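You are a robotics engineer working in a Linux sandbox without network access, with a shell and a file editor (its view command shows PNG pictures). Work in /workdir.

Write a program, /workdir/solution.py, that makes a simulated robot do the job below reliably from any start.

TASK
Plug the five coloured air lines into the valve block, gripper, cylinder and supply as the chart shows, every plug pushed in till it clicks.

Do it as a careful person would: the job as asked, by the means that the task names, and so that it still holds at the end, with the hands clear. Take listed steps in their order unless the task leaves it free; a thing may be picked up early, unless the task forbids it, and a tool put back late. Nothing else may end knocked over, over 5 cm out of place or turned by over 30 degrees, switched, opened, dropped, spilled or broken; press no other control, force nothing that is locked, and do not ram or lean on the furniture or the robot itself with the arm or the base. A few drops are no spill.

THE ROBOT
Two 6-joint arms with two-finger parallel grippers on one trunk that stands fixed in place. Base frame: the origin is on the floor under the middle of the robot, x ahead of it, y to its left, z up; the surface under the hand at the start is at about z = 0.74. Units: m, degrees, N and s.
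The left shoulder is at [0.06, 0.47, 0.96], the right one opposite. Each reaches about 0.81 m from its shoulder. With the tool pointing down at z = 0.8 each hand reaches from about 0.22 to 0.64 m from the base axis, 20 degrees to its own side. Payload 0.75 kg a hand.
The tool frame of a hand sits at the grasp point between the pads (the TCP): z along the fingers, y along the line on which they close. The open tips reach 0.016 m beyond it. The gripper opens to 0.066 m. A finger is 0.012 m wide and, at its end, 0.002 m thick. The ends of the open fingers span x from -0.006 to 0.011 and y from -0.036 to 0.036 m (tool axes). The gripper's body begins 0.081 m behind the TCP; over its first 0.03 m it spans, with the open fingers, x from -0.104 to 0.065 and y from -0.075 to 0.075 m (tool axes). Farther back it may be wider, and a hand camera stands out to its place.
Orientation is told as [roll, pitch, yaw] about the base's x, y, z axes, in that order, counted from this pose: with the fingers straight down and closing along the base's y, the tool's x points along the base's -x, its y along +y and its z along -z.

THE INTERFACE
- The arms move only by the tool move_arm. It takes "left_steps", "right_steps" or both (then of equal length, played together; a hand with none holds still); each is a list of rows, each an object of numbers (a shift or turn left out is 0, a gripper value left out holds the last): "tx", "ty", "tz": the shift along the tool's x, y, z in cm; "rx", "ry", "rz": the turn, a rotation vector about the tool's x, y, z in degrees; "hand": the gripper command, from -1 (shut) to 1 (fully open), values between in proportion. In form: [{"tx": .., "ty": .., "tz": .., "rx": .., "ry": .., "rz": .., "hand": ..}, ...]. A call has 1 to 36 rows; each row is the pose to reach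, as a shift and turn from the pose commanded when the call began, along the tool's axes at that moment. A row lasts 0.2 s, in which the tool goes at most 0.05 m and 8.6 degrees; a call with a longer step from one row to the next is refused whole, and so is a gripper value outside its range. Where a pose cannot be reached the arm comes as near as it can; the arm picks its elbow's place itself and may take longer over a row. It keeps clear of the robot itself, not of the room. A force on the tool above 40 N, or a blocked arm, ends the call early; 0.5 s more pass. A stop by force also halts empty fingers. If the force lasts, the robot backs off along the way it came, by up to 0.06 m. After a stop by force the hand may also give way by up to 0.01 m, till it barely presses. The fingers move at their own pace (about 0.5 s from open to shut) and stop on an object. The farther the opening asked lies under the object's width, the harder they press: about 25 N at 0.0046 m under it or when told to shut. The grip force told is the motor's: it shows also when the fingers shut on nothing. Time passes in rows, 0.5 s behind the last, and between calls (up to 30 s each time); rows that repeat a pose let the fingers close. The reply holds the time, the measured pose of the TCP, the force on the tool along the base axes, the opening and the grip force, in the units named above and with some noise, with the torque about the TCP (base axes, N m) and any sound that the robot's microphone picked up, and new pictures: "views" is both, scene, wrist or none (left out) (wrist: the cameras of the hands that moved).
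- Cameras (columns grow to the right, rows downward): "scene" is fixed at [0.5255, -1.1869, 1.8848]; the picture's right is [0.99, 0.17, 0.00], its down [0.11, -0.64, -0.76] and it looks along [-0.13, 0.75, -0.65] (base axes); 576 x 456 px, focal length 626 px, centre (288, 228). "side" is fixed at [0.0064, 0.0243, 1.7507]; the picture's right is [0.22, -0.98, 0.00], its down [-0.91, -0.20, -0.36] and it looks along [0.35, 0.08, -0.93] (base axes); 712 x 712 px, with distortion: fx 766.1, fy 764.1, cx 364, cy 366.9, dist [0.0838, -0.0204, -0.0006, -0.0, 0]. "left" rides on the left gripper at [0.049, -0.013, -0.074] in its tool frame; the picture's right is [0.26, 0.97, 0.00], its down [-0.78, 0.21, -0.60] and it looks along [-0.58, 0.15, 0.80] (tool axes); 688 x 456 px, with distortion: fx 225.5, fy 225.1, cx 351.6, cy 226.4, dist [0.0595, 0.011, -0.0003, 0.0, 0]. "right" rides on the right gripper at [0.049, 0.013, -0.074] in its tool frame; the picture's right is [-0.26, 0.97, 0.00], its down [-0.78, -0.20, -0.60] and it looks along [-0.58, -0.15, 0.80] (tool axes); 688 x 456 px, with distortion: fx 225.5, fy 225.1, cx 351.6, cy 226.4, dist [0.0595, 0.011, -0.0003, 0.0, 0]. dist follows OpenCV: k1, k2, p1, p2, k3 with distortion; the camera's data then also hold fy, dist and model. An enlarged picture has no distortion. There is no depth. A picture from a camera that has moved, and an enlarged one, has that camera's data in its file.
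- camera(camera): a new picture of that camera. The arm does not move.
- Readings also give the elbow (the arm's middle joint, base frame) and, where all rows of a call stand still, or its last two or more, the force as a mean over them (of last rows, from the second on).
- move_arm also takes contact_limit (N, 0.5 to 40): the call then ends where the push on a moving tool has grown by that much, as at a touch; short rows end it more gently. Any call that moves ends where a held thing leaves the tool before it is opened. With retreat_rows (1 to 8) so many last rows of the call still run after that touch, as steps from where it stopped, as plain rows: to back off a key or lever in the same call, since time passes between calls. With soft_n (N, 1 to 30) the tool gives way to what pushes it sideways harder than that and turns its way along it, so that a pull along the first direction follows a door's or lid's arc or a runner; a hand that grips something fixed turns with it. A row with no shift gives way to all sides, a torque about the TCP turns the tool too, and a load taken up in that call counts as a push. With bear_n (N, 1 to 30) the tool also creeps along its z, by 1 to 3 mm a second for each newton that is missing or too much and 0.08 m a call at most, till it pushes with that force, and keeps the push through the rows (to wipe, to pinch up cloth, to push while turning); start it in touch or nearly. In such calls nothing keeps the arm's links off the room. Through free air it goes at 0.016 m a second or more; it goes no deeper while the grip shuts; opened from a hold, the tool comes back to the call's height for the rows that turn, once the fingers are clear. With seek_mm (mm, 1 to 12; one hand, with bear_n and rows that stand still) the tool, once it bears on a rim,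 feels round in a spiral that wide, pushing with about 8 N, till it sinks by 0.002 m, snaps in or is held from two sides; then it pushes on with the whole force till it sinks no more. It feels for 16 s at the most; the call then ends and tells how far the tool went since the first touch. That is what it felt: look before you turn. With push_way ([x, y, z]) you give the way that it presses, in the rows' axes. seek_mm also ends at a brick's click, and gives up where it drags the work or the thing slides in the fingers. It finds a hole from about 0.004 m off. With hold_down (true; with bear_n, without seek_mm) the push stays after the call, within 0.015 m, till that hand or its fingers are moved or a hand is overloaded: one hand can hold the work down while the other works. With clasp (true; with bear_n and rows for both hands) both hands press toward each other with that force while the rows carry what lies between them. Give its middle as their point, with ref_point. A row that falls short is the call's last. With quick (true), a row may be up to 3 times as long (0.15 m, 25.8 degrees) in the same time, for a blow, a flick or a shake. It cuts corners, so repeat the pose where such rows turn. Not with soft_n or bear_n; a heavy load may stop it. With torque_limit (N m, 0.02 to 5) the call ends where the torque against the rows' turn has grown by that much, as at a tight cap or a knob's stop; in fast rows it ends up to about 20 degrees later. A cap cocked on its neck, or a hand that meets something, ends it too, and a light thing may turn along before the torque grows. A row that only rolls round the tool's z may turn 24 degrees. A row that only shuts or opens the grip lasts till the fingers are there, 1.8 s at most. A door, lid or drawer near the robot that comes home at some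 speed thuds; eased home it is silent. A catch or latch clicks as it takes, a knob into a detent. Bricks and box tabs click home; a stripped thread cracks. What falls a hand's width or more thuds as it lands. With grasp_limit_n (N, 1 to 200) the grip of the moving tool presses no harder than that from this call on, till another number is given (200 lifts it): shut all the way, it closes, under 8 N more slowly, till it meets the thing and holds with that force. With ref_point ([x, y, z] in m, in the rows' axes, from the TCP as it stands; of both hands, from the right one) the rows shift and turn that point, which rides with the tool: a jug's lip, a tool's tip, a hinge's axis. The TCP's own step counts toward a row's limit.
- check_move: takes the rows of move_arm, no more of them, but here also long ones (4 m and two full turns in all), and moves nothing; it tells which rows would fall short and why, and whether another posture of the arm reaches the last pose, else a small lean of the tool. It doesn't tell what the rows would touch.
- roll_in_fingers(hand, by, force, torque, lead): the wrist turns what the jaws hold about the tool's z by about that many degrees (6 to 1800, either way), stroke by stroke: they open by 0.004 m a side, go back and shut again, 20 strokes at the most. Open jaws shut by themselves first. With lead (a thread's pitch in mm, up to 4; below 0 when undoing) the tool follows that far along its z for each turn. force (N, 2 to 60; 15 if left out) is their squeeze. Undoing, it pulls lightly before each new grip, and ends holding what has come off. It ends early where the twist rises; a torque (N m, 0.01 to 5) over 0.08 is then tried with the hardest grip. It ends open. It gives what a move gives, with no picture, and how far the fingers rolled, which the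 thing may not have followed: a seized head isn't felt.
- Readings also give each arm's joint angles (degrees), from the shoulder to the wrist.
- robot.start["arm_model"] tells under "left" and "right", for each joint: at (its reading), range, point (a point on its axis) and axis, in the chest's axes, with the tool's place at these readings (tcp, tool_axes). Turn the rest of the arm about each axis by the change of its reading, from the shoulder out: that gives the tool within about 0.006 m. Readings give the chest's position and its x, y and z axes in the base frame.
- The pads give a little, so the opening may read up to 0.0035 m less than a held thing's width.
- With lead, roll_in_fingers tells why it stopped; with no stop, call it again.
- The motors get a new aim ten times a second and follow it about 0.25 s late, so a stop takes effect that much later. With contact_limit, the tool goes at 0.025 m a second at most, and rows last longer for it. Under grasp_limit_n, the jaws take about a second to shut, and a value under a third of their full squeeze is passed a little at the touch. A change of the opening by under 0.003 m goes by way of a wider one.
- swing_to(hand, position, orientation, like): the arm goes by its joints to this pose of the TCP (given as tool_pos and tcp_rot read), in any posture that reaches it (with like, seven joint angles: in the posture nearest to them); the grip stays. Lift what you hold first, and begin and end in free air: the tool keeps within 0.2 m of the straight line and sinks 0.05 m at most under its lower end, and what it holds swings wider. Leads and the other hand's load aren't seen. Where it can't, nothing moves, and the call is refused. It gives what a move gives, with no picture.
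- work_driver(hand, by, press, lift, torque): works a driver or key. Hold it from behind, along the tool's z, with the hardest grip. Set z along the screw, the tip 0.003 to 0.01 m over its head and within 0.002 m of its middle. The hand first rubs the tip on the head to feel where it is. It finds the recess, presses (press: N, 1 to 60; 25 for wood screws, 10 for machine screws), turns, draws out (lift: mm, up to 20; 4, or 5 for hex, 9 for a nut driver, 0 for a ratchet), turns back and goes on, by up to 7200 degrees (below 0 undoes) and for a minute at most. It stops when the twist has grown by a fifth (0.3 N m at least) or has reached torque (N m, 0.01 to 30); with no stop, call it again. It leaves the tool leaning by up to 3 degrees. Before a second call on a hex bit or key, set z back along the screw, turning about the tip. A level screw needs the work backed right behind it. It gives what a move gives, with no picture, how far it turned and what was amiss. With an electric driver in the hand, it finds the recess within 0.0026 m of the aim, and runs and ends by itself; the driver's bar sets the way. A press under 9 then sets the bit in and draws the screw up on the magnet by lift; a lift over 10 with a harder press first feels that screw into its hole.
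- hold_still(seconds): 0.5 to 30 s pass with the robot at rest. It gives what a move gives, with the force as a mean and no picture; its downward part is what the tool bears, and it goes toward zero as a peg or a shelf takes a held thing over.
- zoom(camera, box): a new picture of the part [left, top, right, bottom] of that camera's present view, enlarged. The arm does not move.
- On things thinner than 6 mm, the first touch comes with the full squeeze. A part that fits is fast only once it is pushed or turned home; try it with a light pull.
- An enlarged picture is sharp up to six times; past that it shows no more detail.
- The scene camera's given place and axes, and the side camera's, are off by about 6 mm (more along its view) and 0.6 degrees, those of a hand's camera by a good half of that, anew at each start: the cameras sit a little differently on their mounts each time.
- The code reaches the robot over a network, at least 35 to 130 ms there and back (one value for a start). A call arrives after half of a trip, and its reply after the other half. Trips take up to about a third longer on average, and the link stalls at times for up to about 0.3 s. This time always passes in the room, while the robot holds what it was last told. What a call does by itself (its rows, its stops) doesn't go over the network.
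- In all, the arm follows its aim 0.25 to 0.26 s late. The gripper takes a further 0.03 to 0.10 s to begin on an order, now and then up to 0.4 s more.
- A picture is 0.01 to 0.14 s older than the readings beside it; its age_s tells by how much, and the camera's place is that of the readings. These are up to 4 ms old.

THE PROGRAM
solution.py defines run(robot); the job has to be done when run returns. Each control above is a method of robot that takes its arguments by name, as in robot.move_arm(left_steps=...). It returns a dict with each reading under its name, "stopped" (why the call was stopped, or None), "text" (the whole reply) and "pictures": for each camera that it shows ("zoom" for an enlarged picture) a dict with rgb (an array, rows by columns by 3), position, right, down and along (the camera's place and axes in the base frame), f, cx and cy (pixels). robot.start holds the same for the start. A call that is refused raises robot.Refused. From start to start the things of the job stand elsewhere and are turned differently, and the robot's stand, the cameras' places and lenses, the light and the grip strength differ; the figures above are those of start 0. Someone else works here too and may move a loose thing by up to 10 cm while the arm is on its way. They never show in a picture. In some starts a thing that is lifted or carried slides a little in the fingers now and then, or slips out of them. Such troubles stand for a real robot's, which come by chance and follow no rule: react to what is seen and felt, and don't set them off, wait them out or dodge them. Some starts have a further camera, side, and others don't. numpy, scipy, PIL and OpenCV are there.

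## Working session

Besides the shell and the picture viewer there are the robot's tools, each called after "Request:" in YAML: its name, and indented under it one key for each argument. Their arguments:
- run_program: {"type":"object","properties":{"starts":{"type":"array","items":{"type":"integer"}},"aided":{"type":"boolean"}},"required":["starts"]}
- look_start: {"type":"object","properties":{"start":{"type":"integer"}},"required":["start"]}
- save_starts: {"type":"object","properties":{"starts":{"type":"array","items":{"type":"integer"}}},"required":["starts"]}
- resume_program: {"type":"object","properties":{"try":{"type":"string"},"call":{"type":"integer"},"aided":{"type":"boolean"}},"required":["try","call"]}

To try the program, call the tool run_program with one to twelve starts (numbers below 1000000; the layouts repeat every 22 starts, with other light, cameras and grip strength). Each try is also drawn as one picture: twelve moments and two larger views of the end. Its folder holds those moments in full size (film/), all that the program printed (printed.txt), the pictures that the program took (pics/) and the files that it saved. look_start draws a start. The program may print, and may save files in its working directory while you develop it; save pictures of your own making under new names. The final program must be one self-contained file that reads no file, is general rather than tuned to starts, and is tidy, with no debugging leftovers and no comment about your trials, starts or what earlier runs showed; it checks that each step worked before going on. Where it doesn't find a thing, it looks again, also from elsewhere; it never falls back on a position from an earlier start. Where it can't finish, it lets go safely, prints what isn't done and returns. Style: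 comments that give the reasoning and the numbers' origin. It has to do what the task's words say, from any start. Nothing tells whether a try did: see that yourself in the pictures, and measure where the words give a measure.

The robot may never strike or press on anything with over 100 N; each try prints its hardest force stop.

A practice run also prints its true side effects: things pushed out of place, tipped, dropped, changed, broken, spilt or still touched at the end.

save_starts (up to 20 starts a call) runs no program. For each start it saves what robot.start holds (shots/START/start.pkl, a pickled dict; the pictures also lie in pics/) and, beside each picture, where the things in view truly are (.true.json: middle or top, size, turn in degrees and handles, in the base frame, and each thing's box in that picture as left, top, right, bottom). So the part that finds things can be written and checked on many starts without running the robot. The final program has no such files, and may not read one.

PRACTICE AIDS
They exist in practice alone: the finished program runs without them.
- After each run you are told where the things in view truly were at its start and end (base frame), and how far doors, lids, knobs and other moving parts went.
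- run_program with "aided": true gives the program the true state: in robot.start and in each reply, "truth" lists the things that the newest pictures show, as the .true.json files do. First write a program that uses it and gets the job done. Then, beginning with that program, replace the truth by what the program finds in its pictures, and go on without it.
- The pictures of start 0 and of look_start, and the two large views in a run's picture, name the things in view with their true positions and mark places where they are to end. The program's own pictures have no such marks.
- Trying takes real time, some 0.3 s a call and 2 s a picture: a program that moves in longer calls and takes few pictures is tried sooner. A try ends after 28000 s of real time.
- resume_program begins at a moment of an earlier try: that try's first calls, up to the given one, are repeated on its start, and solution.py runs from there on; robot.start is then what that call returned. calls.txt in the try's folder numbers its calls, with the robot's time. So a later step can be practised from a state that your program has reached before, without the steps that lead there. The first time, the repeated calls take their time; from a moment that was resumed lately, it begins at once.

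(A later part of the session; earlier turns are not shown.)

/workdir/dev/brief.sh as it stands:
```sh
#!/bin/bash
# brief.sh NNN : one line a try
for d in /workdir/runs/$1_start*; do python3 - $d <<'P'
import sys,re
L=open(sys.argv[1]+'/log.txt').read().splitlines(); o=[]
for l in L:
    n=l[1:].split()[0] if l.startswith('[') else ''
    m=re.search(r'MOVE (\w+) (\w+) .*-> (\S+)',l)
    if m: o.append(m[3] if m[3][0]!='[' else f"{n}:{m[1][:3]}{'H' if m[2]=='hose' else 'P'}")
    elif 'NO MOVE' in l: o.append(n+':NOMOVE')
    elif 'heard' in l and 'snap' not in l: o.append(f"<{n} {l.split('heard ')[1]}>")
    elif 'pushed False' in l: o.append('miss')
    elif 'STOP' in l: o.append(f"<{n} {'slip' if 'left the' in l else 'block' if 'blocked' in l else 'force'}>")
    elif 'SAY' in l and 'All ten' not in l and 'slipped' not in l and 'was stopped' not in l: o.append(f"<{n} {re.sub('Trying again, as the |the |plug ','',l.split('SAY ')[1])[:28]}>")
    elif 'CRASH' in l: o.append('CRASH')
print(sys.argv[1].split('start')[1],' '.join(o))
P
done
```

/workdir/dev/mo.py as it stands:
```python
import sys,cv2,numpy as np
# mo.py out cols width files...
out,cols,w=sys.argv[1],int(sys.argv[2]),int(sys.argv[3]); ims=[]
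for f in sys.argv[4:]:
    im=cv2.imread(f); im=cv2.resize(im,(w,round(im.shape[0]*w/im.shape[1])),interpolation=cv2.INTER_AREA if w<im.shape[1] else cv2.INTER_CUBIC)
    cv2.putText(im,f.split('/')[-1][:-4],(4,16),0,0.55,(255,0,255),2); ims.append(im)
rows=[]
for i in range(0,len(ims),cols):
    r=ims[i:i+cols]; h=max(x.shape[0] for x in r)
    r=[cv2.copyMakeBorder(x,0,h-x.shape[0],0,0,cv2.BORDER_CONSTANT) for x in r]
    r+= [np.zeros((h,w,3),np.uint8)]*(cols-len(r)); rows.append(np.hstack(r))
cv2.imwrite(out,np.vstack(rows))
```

Request:
run_program:
  starts: [233,238,255,260,261,254,257,259,277,282,283,243]
  aided: true

```text
start 233: the program ran to its end; ended at 800 s after 570 calls; force stops 0; side effects: none; picture: runs/035_start233/film.png
truly, at the start (base frame, m): red air line middle [0.303, -0.065, 0.743]; red hose plug middle [0.314, 0.172, 0.747], turned -12.0 degrees; red hose plug middle [0.292, -0.302, 0.747], turned -10.0 degrees; blue air line middle [0.352, 0.124, 0.743]; blue hose plug middle [0.414, 0.353, 0.747], turned -23.0 degrees; blue hose plug middle [0.288, -0.105, 0.747], turned -104.0 degrees; yellow air line middle [0.523, -0.052, 0.743]; yellow hose plug middle [0.542, 0.184, 0.747], turned -13.0 degrees; yellow hose plug middle [0.496, -0.287, 0.747], turned -11.0 degrees; black air line middle [0.479, -0.044, 0.744]; black hose plug middle [0.411, 0.183, 0.747], turned 6.0 degrees; black hose plug middle [0.543, -0.272, 0.747], turned -5.0 degrees; green air line middle [0.487, 0.055, 0.744]; green hose plug middle [0.492, 0.292, 0.747], turned -10.0 degrees; green hose plug middle [0.469, -0.182, 0.747], turned -98.0 degrees
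truly, at the end (base frame, m): red air line middle [0.424, -0.146, 0.758]; red hose plug middle [0.539, -0.042, 0.78], turned 78.0 degrees; red hose plug middle [0.539, -0.255, 0.78], turned 105.0 degrees; blue air line middle [0.418, 0.127, 0.759]; blue hose plug middle [0.538, 0.168, 0.78], turned 52.0 degrees; blue hose plug middle [0.539, 0.084, 0.78], turned 98.0 degrees; yellow air line middle [0.44, 0.137, 0.759]; yellow hose plug middle [0.539, 0.29, 0.78], turned -89.0 degrees; yellow hose plug middle [0.539, 0.0, 0.78], turned -90.0 degrees; black air line middle [0.489, -0.054, 0.764]; black hose plug middle [0.538, -0.083, 0.78], turned 87.0 degrees; black hose plug middle [0.548, -0.034, 0.748], turned -169.0 degrees; green air line middle [0.424, 0.106, 0.756]; green hose plug middle [0.539, 0.212, 0.78], turned -8.0 degrees; green hose plug middle [0.538, 0.041, 0.779], turned -90.0 degrees; model forearm middle [0.491, -0.594, 0.922], turned to 120.0 degrees (shut 0.0, open 120.0)
truly, parts that move: model forearm turns from 0 (shut) to 120 (open) degrees: 120 at the start, 120 to 120 on the way, 120 at the end
Trying again, as the black plug sits in the fingers so that it can't reach D.
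Trying again, as the black plug is not where it was seen.
Trying again, as the black plug is not where it was seen.
Trying again, as the fingers did not close on the black hose alone.
Trying again, as the black plug is not where it was seen.
Giving up, as no way is left to take the remaining plugs.
Not done: black in PUSH.

start 238: the program ran to its end; ended at 605 s after 432 calls; force stops 0; side effects: none; picture: runs/035_start238/film.png
truly, at the start (base frame, m): red air line middle [0.321, -0.05, 0.743]; red hose plug middle [0.285, 0.185, 0.747], turned 3.0 degrees; red hose plug middle [0.359, -0.284, 0.747], turned 5.0 degrees; blue air line middle [0.33, 0.039, 0.744]; blue hose plug middle [0.353, 0.275, 0.747], turned -6.0 degrees; blue hose plug middle [0.289, -0.194, 0.747], turned -6.0 degrees; yellow air line middle [0.521, 0.118, 0.744]; yellow hose plug middle [0.559, 0.352, 0.747], turned -14.0 degrees; yellow hose plug middle [0.495, -0.118, 0.752], turned -178.0 degrees; black air line middle [0.462, 0.05, 0.744]; black hose plug middle [0.417, 0.283, 0.747], turned 2.0 degrees; black hose plug middle [0.512, -0.182, 0.747], turned 96.0 degrees; green air line middle [0.498, -0.036, 0.743]; green hose plug middle [0.544, 0.195, 0.747], turned -15.0 degrees; green hose plug middle [0.449, -0.268, 0.747], turned -16.0 degrees; finger tip middle [0.387, 0.515, 0.749], turned -100.0 degrees
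truly, at the end (base frame, m): red air line middle [0.424, -0.146, 0.759]; red hose plug middle [0.539, -0.042, 0.78], turned 77.0 degrees; red hose plug middle [0.539, -0.255, 0.78], turned 164.0 degrees; blue air line middle [0.418, 0.13, 0.76]; blue hose plug middle [0.539, 0.168, 0.78], turned -36.0 degrees; blue hose plug middle [0.539, 0.084, 0.781], turned 83.0 degrees; yellow air line middle [0.44, 0.148, 0.755]; yellow hose plug middle [0.539, 0.29, 0.779], turned -84.0 degrees; yellow hose plug middle [0.538, 0.0, 0.781], turned -85.0 degrees; black air line middle [0.422, -0.151, 0.755]; black hose plug middle [0.539, -0.084, 0.779], turned 86.0 degrees; black hose plug middle [0.539, -0.195, 0.78], turned 99.0 degrees; green air line middle [0.496, 0.04, 0.754]; green hose plug middle [0.548, 0.205, 0.747], turned -179.0 degrees; green hose plug middle [0.538, 0.041, 0.78], turned -87.0 degrees; model forearm middle [0.491, -0.594, 0.922], turned to 120.0 degrees (shut 0.0, open 120.0)
truly, parts that move: model forearm turns from 0 (shut) to 120 (open) degrees: 120 at the start, 120 to 120 on the way, 120 at the end
Trying again, as the green plug is not where it was seen.
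Giving up, as no way is left to take the remaining plugs.
Not done: green in OPEN.

start 255: the program ran to its end; ended at 676 s after 495 calls; force stops 0; side effects: none; picture: runs/035_start255/film.png
truly, at the start (base frame, m): red air line middle [0.303, -0.065, 0.743]; red hose plug middle [0.314, 0.172, 0.747], turned -12.0 degrees; red hose plug middle [0.292, -0.302, 0.747], turned -10.0 degrees; blue air line middle [0.352, 0.124, 0.743]; blue hose plug middle [0.414, 0.353, 0.747], turned -23.0 degrees; blue hose plug middle [0.288, -0.105, 0.747], turned -104.0 degrees; yellow air line middle [0.523, -0.052, 0.743]; yellow hose plug middle [0.542, 0.184, 0.747], turned -13.0 degrees; yellow hose plug middle [0.496, -0.287, 0.747], turned -11.0 degrees; black air line middle [0.479, -0.044, 0.744]; black hose plug middle [0.411, 0.183, 0.747], turned 6.0 degrees; black hose plug middle [0.543, -0.272, 0.747], turned -5.0 degrees; green air line middle [0.487, 0.055, 0.744]; green hose plug middle [0.492, 0.292, 0.747], turned -10.0 degrees; green hose plug middle [0.469, -0.182, 0.747], turned -98.0 degrees
truly, at the end (base frame, m): red air line middle [0.423, -0.146, 0.762]; red hose plug middle [0.539, -0.042, 0.781], turned 114.0 degrees; red hose plug middle [0.538, -0.255, 0.78], turned 16.0 degrees; blue air line middle [0.418, 0.131, 0.758]; blue hose plug middle [0.539, 0.168, 0.78], turned 28.0 degrees; blue hose plug middle [0.539, 0.084, 0.779], turned -169.0 degrees; yellow air line middle [0.45, 0.13, 0.755]; yellow hose plug middle [0.539, 0.289, 0.779], turned 59.0 degrees; yellow hose plug middle [0.539, 0.0, 0.78], turned -91.0 degrees; black air line middle [0.418, -0.136, 0.757]; black hose plug middle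 [0.539, -0.084, 0.78], turned 82.0 degrees; black hose plug middle [0.538, -0.195, 0.78], turned 126.0 degrees; green air line middle [0.442, 0.094, 0.757]; green hose plug middle [0.539, 0.212, 0.78], turned -90.0 degrees; green hose plug middle [0.538, 0.041, 0.78], turned -85.0 degrees; model forearm middle [0.491, -0.594, 0.922], turned to 120.0 degrees (shut 0.0, open 120.0)
truly, parts that move: model forearm turns from 0 (shut) to 120 (open) degrees: 120 at the start, 120 to 120 on the way, 120 at the end
All ten plugs have clicked in.

start 260: the program ran to its end; ended at 629 s after 455 calls; force stops 0; side effects: none; picture: runs/035_start260/film.png
truly, at the start (base frame, m): red air line middle [0.321, -0.05, 0.743]; red hose plug middle [0.285, 0.185, 0.747], turned 3.0 degrees; red hose plug middle [0.359, -0.284, 0.747], turned 5.0 degrees; blue air line middle [0.33, 0.039, 0.744]; blue hose plug middle [0.353, 0.275, 0.747], turned -6.0 degrees; blue hose plug middle [0.289, -0.194, 0.747], turned -6.0 degrees; yellow air line middle [0.521, 0.118, 0.744]; yellow hose plug middle [0.559, 0.353, 0.747], turned -14.0 degrees; yellow hose plug middle [0.495, -0.117, 0.752], turned -178.0 degrees; black air line middle [0.462, 0.05, 0.744]; black hose plug middle [0.417, 0.283, 0.747], turned 2.0 degrees; black hose plug middle [0.512, -0.181, 0.747], turned 96.0 degrees; green air line middle [0.498, -0.036, 0.743]; green hose plug middle [0.544, 0.195, 0.747], turned -15.0 degrees; green hose plug middle [0.449, -0.268, 0.747], turned -16.0 degrees
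truly, at the end (base frame, m): red air line middle [0.424, -0.147, 0.758]; red hose plug middle [0.539, -0.042, 0.78], turned 95.0 degrees; red hose plug middle [0.538, -0.255, 0.779], turned 168.0 degrees; blue air line middle [0.418, 0.127, 0.76]; blue hose plug middle [0.538, 0.168, 0.78], turned 143.0 degrees; blue hose plug middle [0.538, 0.084, 0.78], turned 76.0 degrees; yellow air line middle [0.437, 0.143, 0.762]; yellow hose plug middle [0.538, 0.29, 0.781], turned -91.0 degrees; yellow hose plug middle [0.539, 0.0, 0.78], turned -87.0 degrees; black air line middle [0.434, -0.18, 0.758]; black hose plug middle [0.538, -0.084, 0.78], turned 82.0 degrees; black hose plug middle [0.539, -0.195, 0.78], turned 94.0 degrees; green air line middle [0.427, 0.102, 0.759]; green hose plug middle [0.539, 0.212, 0.78], turned 91.0 degrees; green hose plug middle [0.538, 0.041, 0.781], turned -83.0 degrees; model forearm middle [0.492, -0.594, 0.922], turned to 120.0 degrees (shut 0.0, open 120.0)
truly, parts that move: model forearm turns from 0 (shut) to 120 (open) degrees: 120 at the start, 120 to 120 on the way, 120 at the end
All ten plugs have clicked in.

start 261: the program ran to its end; ended at 652 s after 470 calls; force stops 0; side effects: none; picture: runs/035_start261/film.png
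truly, at the start (base frame, m): red air line middle [0.344, -0.035, 0.743]; red hose plug middle [0.363, 0.202, 0.747], turned -13.0 degrees; red hose plug middle [0.325, -0.271, 0.747], turned -13.0 degrees; blue air line middle [0.483, 0.219, 0.744]; blue hose plug middle [0.434, 0.451, 0.747], turned 5.0 degrees; blue hose plug middle [0.543, -0.011, 0.747], turned -61.0 degrees; yellow air line middle [0.504, 0.011, 0.743]; yellow hose plug middle [0.503, 0.248, 0.747], turned -80.0 degrees; yellow hose plug middle [0.491, -0.224, 0.747], turned 9.0 degrees; black air line middle [0.475, -0.062, 0.745]; black hose plug middle [0.433, 0.171, 0.747], turned -170.0 degrees; black hose plug middle [0.546, -0.286, 0.747], turned 22.0 degrees; green air line middle [0.511, 0.216, 0.743]; green hose plug middle [0.572, 0.445, 0.747], turned -18.0 degrees; green hose plug middle [0.45, -0.014, 0.747], turned -28.0 degrees
truly, at the end (base frame, m): red air line middle [0.424, -0.096, 0.76]; red hose plug middle [0.539, 0.008, 0.78], turned -92.0 degrees; red hose plug middle [0.539, -0.205, 0.78], turned 117.0 degrees; blue air line middle [0.421, 0.192, 0.758]; blue hose plug middle [0.539, 0.218, 0.779], turned 26.0 degrees; blue hose plug middle [0.539, 0.134, 0.78], turned -91.0 degrees; yellow air line middle [0.444, 0.18, 0.754]; yellow hose plug middle [0.539, 0.339, 0.779], turned 85.0 degrees; yellow hose plug middle [0.538, 0.05, 0.78], turned 94.0 degrees; black air line middle [0.434, -0.132, 0.761]; black hose plug middle [0.538, -0.034, 0.781], turned 101.0 degrees; black hose plug middle [0.539, -0.145, 0.78], turned 91.0 degrees; green air line middle [0.449, 0.217, 0.756]; green hose plug middle [0.538, 0.262, 0.779], turned 83.0 degrees; green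 hose plug middle [0.539, 0.092, 0.78], turned -57.0 degrees; model forearm middle [0.491, -0.544, 0.922], turned to 120.0 degrees (shut 0.0, open 120.0)
truly, parts that move: model forearm turns from 0 (shut) to 120 (open) degrees: 120 at the start, 120 to 120 on the way, 120 at the end
Trying again, as the fingers did not close on the green plug alone.
All ten plugs have clicked in.

start 254: the program ran to its end; ended at 649 s after 471 calls; force stops 0; side effects: none; picture: runs/035_start254/film.png
truly, at the start (base frame, m): red air line middle [0.297, 0.005, 0.743]; red hose plug middle [0.289, 0.242, 0.747], turned -7.0 degrees; red hose plug middle [0.305, -0.232, 0.747], turned -7.0 degrees; blue air line middle [0.358, 0.13, 0.743]; blue hose plug middle [0.372, 0.366, 0.747], turned -12.0 degrees; blue hose plug middle [0.342, -0.107, 0.747], turned -12.0 degrees; yellow air line middle [0.471, 0.181, 0.743]; yellow hose plug middle [0.497, 0.416, 0.747], turned -19.0 degrees; yellow hose plug middle [0.437, -0.053, 0.747], turned -18.0 degrees; black air line middle [0.479, -0.026, 0.744]; black hose plug middle [0.431, 0.202, 0.747], turned -66.0 degrees; black hose plug middle [0.498, -0.261, 0.747], turned 4.0 degrees; green air line middle [0.515, 0.036, 0.744]; green hose plug middle [0.544, 0.272, 0.747], turned 173.0 degrees; green hose plug middle [0.523, -0.199, 0.747], turned 9.0 degrees; model finger middle [0.405, -0.45, 0.769], turned -90.0 degrees
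truly, at the end (base frame, m): red air line middle [0.424, -0.098, 0.76]; red hose plug middle [0.539, 0.008, 0.78], turned -97.0 degrees; red hose plug middle [0.539, -0.205, 0.78], turned 79.0 degrees; blue air line middle [0.417, 0.176, 0.759]; blue hose plug middle [0.539, 0.218, 0.779], turned -14.0 degrees; blue hose plug middle [0.538, 0.134, 0.78], turned 94.0 degrees; yellow air line middle [0.442, 0.187, 0.755]; yellow hose plug middle [0.538, 0.339, 0.779], turned 73.0 degrees; yellow hose plug middle [0.539, 0.05, 0.78], turned 86.0 degrees; black air line middle [0.428, -0.124, 0.758]; black hose plug middle [0.539, -0.034, 0.78], turned 94.0 degrees; black hose plug middle [0.539, -0.145, 0.78], turned 94.0 degrees; green air line middle [0.423, 0.163, 0.759]; green hose plug middle [0.539, 0.262, 0.78], turned 90.0 degrees; green hose plug middle [0.539, 0.092, 0.781], turned 88.0 degrees; model forearm middle [0.492, -0.544, 0.922], turned to 120.0 degrees (shut 0.0, open 120.0)
truly, parts that move: model forearm turns from 0 (shut) to 120 (open) degrees: 120 at the start, 120 to 120 on the way, 120 at the end
All ten plugs have clicked in.

start 257: the program ran to its end; ended at 656 s after 469 calls; force stops 0; side effects: none; picture: runs/035_start257/film.png
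truly, at the start (base frame, m): red air line middle [0.296, -0.003, 0.743]; red hose plug middle [0.287, 0.226, 0.747], turned -23.0 degrees; red hose plug middle [0.323, -0.233, 0.747], turned -10.0 degrees; blue air line middle [0.308, 0.149, 0.744]; blue hose plug middle [0.316, 0.385, 0.747], turned -10.0 degrees; blue hose plug middle [0.278, -0.086, 0.747], turned -100.0 degrees; yellow air line middle [0.479, 0.206, 0.744]; yellow hose plug middle [0.417, 0.435, 0.747], turned 12.0 degrees; yellow hose plug middle [0.549, -0.02, 0.747], turned -68.0 degrees; black air line middle [0.443, 0.041, 0.743]; black hose plug middle [0.441, 0.278, 0.747], turned -7.0 degrees; black hose plug middle [0.446, -0.196, 0.747], turned -7.0 degrees; green air line middle [0.533, 0.142, 0.743]; green hose plug middle [0.547, 0.378, 0.747], turned -10.0 degrees; green hose plug middle [0.517, -0.094, 0.747], turned 2.0 degrees; model finger middle [0.405, -0.4, 0.769], turned -90.0 degrees
truly, at the end (base frame, m): red air line middle [0.423, -0.048, 0.759]; red hose plug middle [0.539, 0.058, 0.779], turned -69.0 degrees; red hose plug middle [0.539, -0.155, 0.779], turned 165.0 degrees; blue air line middle [0.418, 0.23, 0.757]; blue hose plug middle [0.539, 0.268, 0.779], turned 6.0 degrees; blue hose plug middle [0.539, 0.184, 0.779], turned 160.0 degrees; yellow air line middle [0.44, 0.241, 0.756]; yellow hose plug middle [0.539, 0.39, 0.779], turned -22.0 degrees; yellow hose plug middle [0.539, 0.1, 0.78], turned 161.0 degrees; black air line middle [0.42, -0.058, 0.757]; black hose plug middle [0.539, 0.015, 0.78], turned 92.0 degrees; black hose plug middle [0.539, -0.095, 0.78], turned 109.0 degrees; green air line middle [0.421, 0.218, 0.757]; green hose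 plug middle [0.539, 0.312, 0.779], turned 88.0 degrees; green hose plug middle [0.539, 0.142, 0.78], turned 91.0 degrees; model forearm middle [0.491, -0.494, 0.922], turned to 120.0 degrees (shut 0.0, open 120.0)
truly, parts that move: model forearm turns from 0 (shut) to 120 (open) degrees: 120 at the start, 120 to 120 on the way, 120 at the end
Trying again, as the plug slipped out.
All ten plugs have clicked in.

start 259: the program ran to its end; ended at 634 s after 467 calls; force stops 0; side effects: none; picture: runs/035_start259/film.png
truly, at the start (base frame, m): red air line middle [0.336, -0.066, 0.743]; red hose plug middle [0.318, 0.171, 0.747], turned -4.0 degrees; red hose plug middle [0.354, -0.302, 0.747], turned -4.0 degrees; blue air line middle [0.438, 0.157, 0.743]; blue hose plug middle [0.382, 0.387, 0.747], turned 12.0 degrees; blue hose plug middle [0.491, -0.075, 0.747], turned 4.0 degrees; yellow air line middle [0.399, 0.043, 0.743]; yellow hose plug middle [0.423, 0.279, 0.747], turned -87.0 degrees; yellow hose plug middle [0.374, -0.193, 0.747], turned -12.0 degrees; black air line middle [0.527, -0.017, 0.744]; black hose plug middle [0.488, 0.21, 0.747], turned -70.0 degrees; black hose plug middle [0.516, -0.251, 0.747], turned -11.0 degrees; green air line middle [0.509, 0.104, 0.743]; green hose plug middle [0.55, 0.337, 0.747], turned -19.0 degrees; green hose plug middle [0.467, -0.129, 0.747], turned -15.0 degrees
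truly, at the end (base frame, m): red air line middle [0.424, -0.146, 0.759]; red hose plug middle [0.539, -0.042, 0.781], turned 107.0 degrees; red hose plug middle [0.539, -0.255, 0.78], turned 93.0 degrees; blue air line middle [0.449, 0.133, 0.759]; blue hose plug middle [0.539, 0.168, 0.78], turned 68.0 degrees; blue hose plug middle [0.539, 0.084, 0.78], turned 80.0 degrees; yellow air line middle [0.438, 0.143, 0.758]; yellow hose plug middle [0.538, 0.29, 0.78], turned -90.0 degrees; yellow hose plug middle [0.539, 0.0, 0.78], turned -93.0 degrees; black air line middle [0.434, -0.183, 0.757]; black hose plug middle [0.539, -0.084, 0.78], turned 92.0 degrees; black hose plug middle [0.539, -0.195, 0.78], turned 92.0 degrees; green air line middle [0.482, 0.089, 0.758]; green hose plug middle [0.539, 0.212, 0.779], turned 89.0 degrees; green hose plug middle [0.539, 0.042, 0.78], turned -87.0 degrees; model forearm middle [0.492, -0.594, 0.922], turned to 120.0 degrees (shut 0.0, open 120.0)
truly, parts that move: model forearm turns from 0 (shut) to 120 (open) degrees: 120 at the start, 120 to 120 on the way, 120 at the end
Trying again, as the black plug is not where it was seen.
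All ten plugs have clicked in.

start 277: the program ran to its end; ended at 721 s after 542 calls; force stops 3, the hardest at 40 N; side effects: none; picture: runs/035_start277/film.png
truly, at the start (base frame, m): red air line middle [0.303, -0.065, 0.743]; red hose plug middle [0.314, 0.172, 0.747], turned -12.0 degrees; red hose plug middle [0.292, -0.302, 0.747], turned -10.0 degrees; blue air line middle [0.352, 0.124, 0.743]; blue hose plug middle [0.414, 0.353, 0.747], turned -23.0 degrees; blue hose plug middle [0.288, -0.105, 0.747], turned -104.0 degrees; yellow air line middle [0.523, -0.052, 0.743]; yellow hose plug middle [0.542, 0.184, 0.747], turned -13.0 degrees; yellow hose plug middle [0.496, -0.287, 0.747], turned -11.0 degrees; black air line middle [0.479, -0.044, 0.744]; black hose plug middle [0.411, 0.183, 0.747], turned 6.0 degrees; black hose plug middle [0.543, -0.272, 0.747], turned -5.0 degrees; green air line middle [0.487, 0.055, 0.744]; green hose plug middle [0.492, 0.292, 0.747], turned -10.0 degrees; green hose plug middle [0.469, -0.182, 0.747], turned -98.0 degrees
truly, at the end (base frame, m): red air line middle [0.423, -0.148, 0.761]; red hose plug middle [0.539, -0.043, 0.78], turned 103.0 degrees; red hose plug middle [0.538, -0.255, 0.78], turned 137.0 degrees; blue air line middle [0.418, 0.124, 0.758]; blue hose plug middle [0.538, 0.168, 0.78], turned 7.0 degrees; blue hose plug middle [0.539, 0.083, 0.779], turned 156.0 degrees; yellow air line middle [0.439, 0.138, 0.76]; yellow hose plug middle [0.539, 0.29, 0.78], turned -89.0 degrees; yellow hose plug middle [0.539, 0.0, 0.779], turned -93.0 degrees; black air line middle [0.421, -0.158, 0.756]; black hose plug middle [0.539, -0.084, 0.779], turned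 -7.0 degrees; black hose plug middle [0.539, -0.195, 0.78], turned 102.0 degrees; green air line middle [0.429, 0.096, 0.757]; green hose plug middle [0.538, 0.211, 0.78], turned 78.0 degrees; green hose plug middle [0.539, 0.042, 0.78], turned -89.0 degrees; model forearm middle [0.491, -0.594, 0.922], turned to 120.0 degrees (shut 0.0, open 120.0)
truly, parts that move: model forearm turns from 0 (shut) to 120 (open) degrees: 120 at the start, 120 to 120 on the way, 120 at the end
All ten plugs have clicked in.

start 282: the program ran to its end; ended at 622 s after 434 calls; force stops 0; side effects: none; picture: runs/035_start282/film.png
truly, at the start (base frame, m): red air line middle [0.321, -0.05, 0.743]; red hose plug middle [0.285, 0.185, 0.747], turned 3.0 degrees; red hose plug middle [0.359, -0.284, 0.747], turned 5.0 degrees; blue air line middle [0.33, 0.039, 0.744]; blue hose plug middle [0.353, 0.275, 0.747], turned -6.0 degrees; blue hose plug middle [0.289, -0.194, 0.747], turned -6.0 degrees; yellow air line middle [0.521, 0.118, 0.744]; yellow hose plug middle [0.559, 0.352, 0.747], turned -14.0 degrees; yellow hose plug middle [0.495, -0.118, 0.752], turned -178.0 degrees; black air line middle [0.462, 0.05, 0.744]; black hose plug middle [0.417, 0.283, 0.747], turned 2.0 degrees; black hose plug middle [0.512, -0.182, 0.747], turned 96.0 degrees; green air line middle [0.498, -0.036, 0.743]; green hose plug middle [0.544, 0.195, 0.747], turned -15.0 degrees; green hose plug middle [0.449, -0.268, 0.747], turned -16.0 degrees
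truly, at the end (base frame, m): red air line middle [0.423, -0.15, 0.759]; red hose plug middle [0.538, -0.043, 0.78], turned 95.0 degrees; red hose plug middle [0.539, -0.255, 0.78], turned 126.0 degrees; blue air line middle [0.418, 0.127, 0.76]; blue hose plug middle [0.539, 0.168, 0.78], turned 24.0 degrees; blue hose plug middle [0.539, 0.084, 0.78], turned 82.0 degrees; yellow air line middle [0.438, 0.143, 0.76]; yellow hose plug middle [0.538, 0.29, 0.781], turned -94.0 degrees; yellow hose plug middle [0.539, -0.001, 0.78], turned -85.0 degrees; black air line middle [0.426, -0.169, 0.757]; black hose plug middle [0.539, -0.084, 0.779], turned 50.0 degrees; black hose plug middle [0.539, -0.195, 0.78], turned 162.0 degrees; green air line middle [0.424, 0.106, 0.756]; green hose plug middle [0.539, 0.212, 0.78], turned 90.0 degrees; green hose plug middle [0.538, 0.041, 0.78], turned -88.0 degrees; model forearm middle [0.491, -0.594, 0.922], turned to 120.0 degrees (shut 0.0, open 120.0)
truly, parts that move: model forearm turns from 0 (shut) to 120 (open) degrees: 120 at the start, 120 to 120 on the way, 120 at the end
All ten plugs have clicked in.

start 283: the program ran to its end; ended at 633 s after 446 calls; force stops 0; side effects: none; picture: runs/035_start283/film.png
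truly, at the start (base frame, m): red air line middle [0.344, -0.035, 0.743]; red hose plug middle [0.363, 0.202, 0.747], turned -13.0 degrees; red hose plug middle [0.325, -0.271, 0.747], turned -13.0 degrees; blue air line middle [0.483, 0.219, 0.744]; blue hose plug middle [0.434, 0.451, 0.747], turned 5.0 degrees; blue hose plug middle [0.543, -0.011, 0.747], turned -61.0 degrees; yellow air line middle [0.504, 0.011, 0.743]; yellow hose plug middle [0.503, 0.248, 0.747], turned -80.0 degrees; yellow hose plug middle [0.491, -0.224, 0.747], turned 9.0 degrees; black air line middle [0.475, -0.062, 0.745]; black hose plug middle [0.433, 0.171, 0.747], turned -170.0 degrees; black hose plug middle [0.546, -0.286, 0.747], turned 22.0 degrees; green air line middle [0.511, 0.216, 0.743]; green hose plug middle [0.572, 0.445, 0.747], turned -18.0 degrees; green hose plug middle [0.45, -0.014, 0.747], turned -28.0 degrees
truly, at the end (base frame, m): red air line middle [0.424, -0.096, 0.758]; red hose plug middle [0.539, 0.008, 0.78], turned -91.0 degrees; red hose plug middle [0.539, -0.205, 0.78], turned 167.0 degrees; blue air line middle [0.488, 0.199, 0.76]; blue hose plug middle [0.539, 0.218, 0.78], turned -92.0 degrees; blue hose plug middle [0.539, 0.134, 0.78], turned 46.0 degrees; yellow air line middle [0.465, 0.176, 0.757]; yellow hose plug middle [0.538, 0.34, 0.78], turned 88.0 degrees; yellow hose plug middle [0.539, 0.05, 0.78], turned 78.0 degrees; black air line middle [0.436, -0.135, 0.759]; black hose plug middle [0.539, -0.034, 0.78], turned 87.0 degrees; black hose plug middle [0.539, -0.145, 0.78], turned 90.0 degrees; green air line middle [0.5, 0.192, 0.756]; green hose plug middle [0.539, 0.262, 0.781], turned 108.0 degrees; green hose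 plug middle [0.539, 0.092, 0.78], turned 88.0 degrees; model forearm middle [0.491, -0.544, 0.922], turned to 120.0 degrees (shut 0.0, open 120.0)
truly, parts that move: model forearm turns from 0 (shut) to 120 (open) degrees: 120 at the start, 120 to 120 on the way, 120 at the end
All ten plugs have clicked in.

start 243: the program ran to its end; ended at 683 s after 478 calls; force stops 0; side effects: none; picture: runs/035_start243/film.png
truly, at the start (base frame, m): red air line middle [0.251, -0.168, 0.743]; red hose plug middle [0.267, 0.069, 0.747], turned -13.0 degrees; red hose plug middle [0.235, -0.404, 0.747], turned -12.0 degrees; blue air line middle [0.435, 0.01, 0.743]; blue hose plug middle [0.387, 0.242, 0.747], turned 4.0 degrees; blue hose plug middle [0.495, -0.219, 0.747], turned -67.0 degrees; yellow air line middle [0.333, -0.172, 0.743]; yellow hose plug middle [0.341, 0.065, 0.747], turned -11.0 degrees; yellow hose plug middle [0.324, -0.409, 0.747], turned -10.0 degrees; black air line middle [0.475, -0.183, 0.743]; black hose plug middle [0.479, 0.054, 0.747], turned -9.0 degrees; black hose plug middle [0.472, -0.42, 0.747], turned -6.0 degrees; green air line middle [0.383, -0.085, 0.743]; green hose plug middle [0.382, 0.152, 0.747], turned -8.0 degrees; green hose plug middle [0.385, -0.322, 0.747], turned -7.0 degrees; model finger middle [0.355, -0.6, 0.769], turned -90.0 degrees
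truly, at the end (base frame, m): red air line middle [0.373, -0.247, 0.76]; red hose plug middle [0.489, -0.142, 0.78], turned -33.0 degrees; red hose plug middle [0.488, -0.355, 0.78], turned -79.0 degrees; blue air line middle [0.369, 0.022, 0.759]; blue hose plug middle [0.489, 0.068, 0.78], turned 33.0 degrees; blue hose plug middle [0.489, -0.016, 0.779], turned -104.0 degrees; yellow air line middle [0.388, 0.043, 0.761]; yellow hose plug middle [0.489, 0.19, 0.78], turned -47.0 degrees; yellow hose plug middle [0.489, -0.1, 0.78], turned 130.0 degrees; black air line middle [0.368, -0.245, 0.757]; black hose plug middle [0.489, -0.184, 0.779], turned -23.0 degrees; black hose plug middle [0.488, -0.295, 0.78], turned 94.0 degrees; green air line middle [0.373, 0.011, 0.756]; green hose plug middle [0.489, 0.112, 0.78], turned 37.0 degrees; green hose plug middle [0.489, -0.058, 0.779], turned 149.0 degrees; red thumb nut middle [0.272, 0.44, 0.747], turned -90.0 degrees
Trying again, as the fingers did not close on the blue hose alone.
All ten plugs have clicked in.
```

```bash
cd /workdir; dev/brief.sh 035; cd dev; python3 mo.py ../v/a.png 3 620 $(ls ../runs/035_start238/dbg/*_scene.jpg | head -12)
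```

```text
233 44:blaH 70:yelH 95:yelP CLOSE A OPEN B P AIR D <321 black sits in fingers so tha> D <355 block> PULL C PUSH <434 black is not where it was se> 444:NOMOVE PUSH <456 black is not where it was se> 466:NOMOVE 475:NOMOVE 484:blaH <498 fingers did not close on bla> 510:NOMOVE 519:NOMOVE PUSH <532 black is not where it was se> 542:NOMOVE 551:NOMOVE 560:NOMOVE 569:NOMOVE <569 Giving up, as no way is left> <570 Not done: black in PUSH.>
238 B P AIR CLOSE A PUSH 241:greH OPEN <272 green is not where it was se> 282:blaH D PULL C 404:NOMOVE 413:NOMOVE 422:NOMOVE 431:NOMOVE <431 Giving up, as no way is left> <432 Not done: green in OPEN.>
243 OPEN B P AIR 164:bluP A 214:bluH <224 fingers did not close on blu> 236:bluH 261:blaP CLOSE PUSH 340:blaH D PULL C
254 44:greH 70:greP AIR P OPEN B CLOSE A PUSH 320:blaH D PULL C
255 44:blaH 70:yelH 95:greP AIR P CLOSE A B OPEN PUSH 333:blaH D PULL C
257 44:yelH 72:greH <84 slip> 96:greP OPEN B P AIR CLOSE A PUSH 325:blaH D PULL C
259 44:greH OPEN B 133:bluP A CLOSE P AIR PUSH 310:blaH D <339 black is not where it was se> D PULL C
260 P 75:yelH AIR 130:greH OPEN B CLOSE A PUSH 315:blaH D PULL C
261 44:yelP AIR 95:bluP P OPEN B <189 fingers did not close on gre> B A CLOSE PUSH 329:blaH D PULL C
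277 44:blaH 70:yelH 97:yelP OPEN B CLOSE A P AIR PUSH 326:blaH D PULL C <469 force> <480 force> <527 force>
282 P 78:yelH AIR OPEN B CLOSE A PUSH 295:blaH D PULL C
283 44:yelP A CLOSE OPEN B 193:yelP AIR P PUSH 304:blaH D PULL C
```

View /workdir/v/a.png

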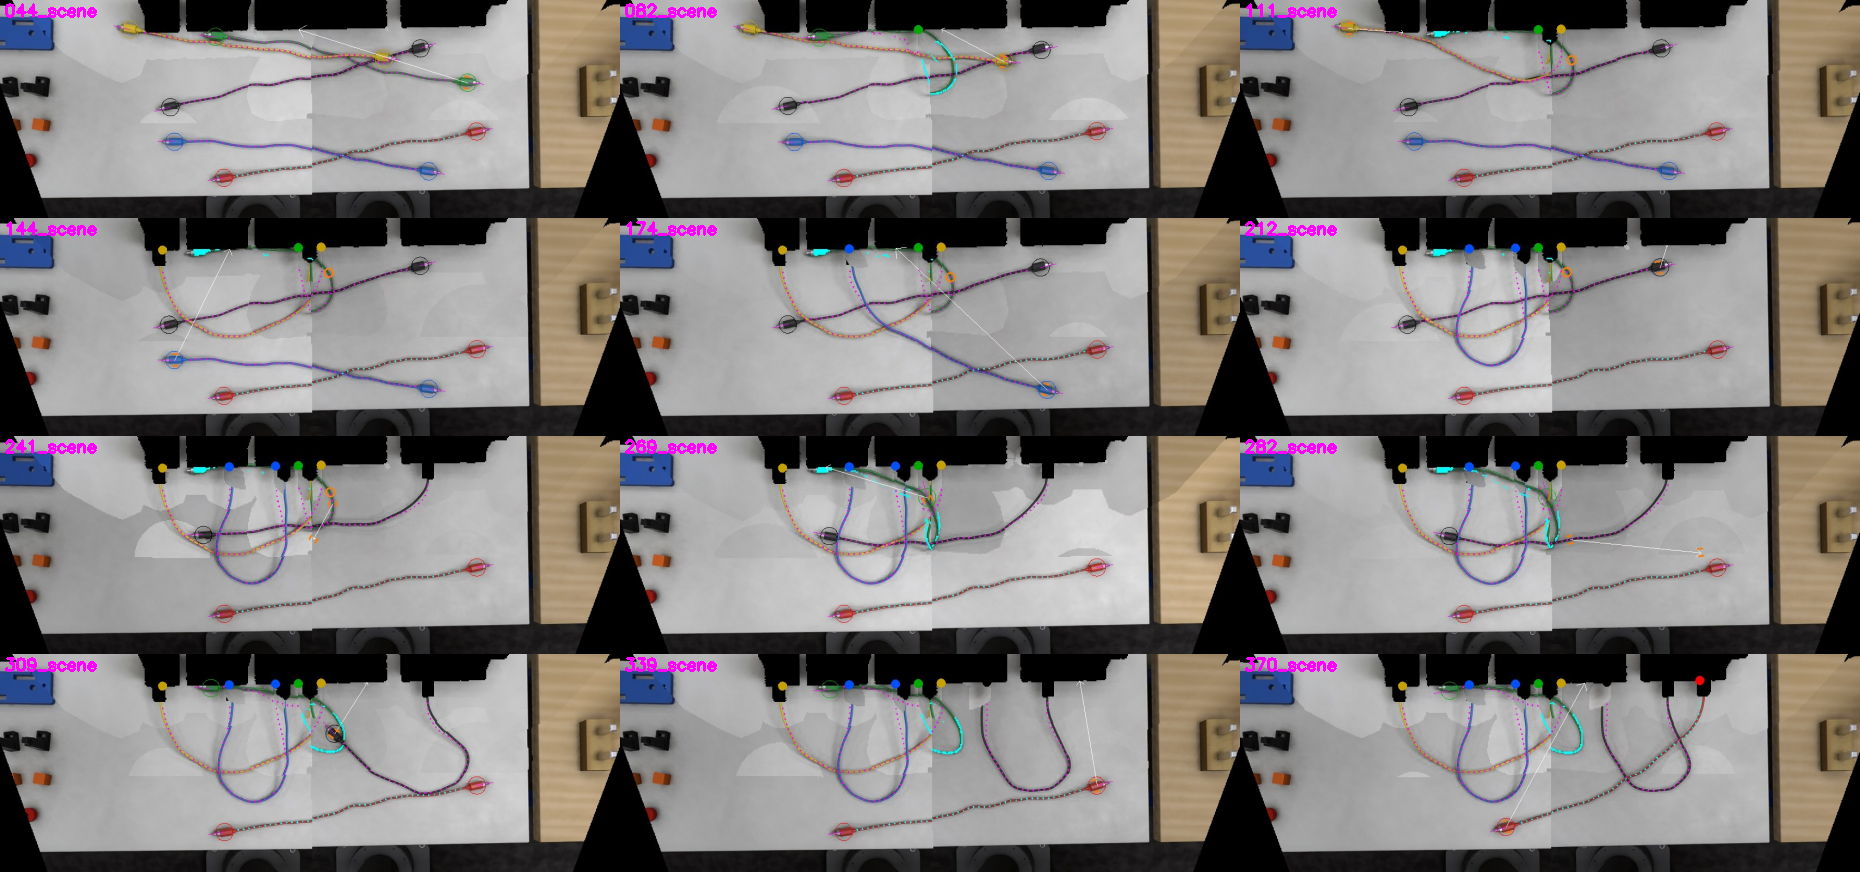

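```bash
cd /workdir && ls && wc -l src/*.py && ls runs | tail -30
```

```text
bak
dev
pics
runs
shots
solution.py
src
start0
v
   28 src/00_head.py
   15 src/05_job.py
   85 src/10_arm.py
  117 src/20_view.py
  251 src/25_hand.py
   88 src/30_ports.py
   58 src/35_calibrate.py
   76 src/40_plugs.py
   67 src/45_room.py
  202 src/50_scene.py
   90 src/55_survey.py
  378 src/60_plan.py
  225 src/70_work.py
   87 src/80_run.py
 1767 total
033_start138
033_start139
033_start140
033_start141
033_start143
033_start148
034_start228
034_start230
034_start232
034_start233
034_start234
034_start235
034_start236
034_start237
034_start238
034_start239
034_start240
034_start241
035_start233
035_start238
035_start243
035_start254
035_start255
035_start257
035_start259
035_start260
035_start261
035_start277
035_start282
035_start283
```

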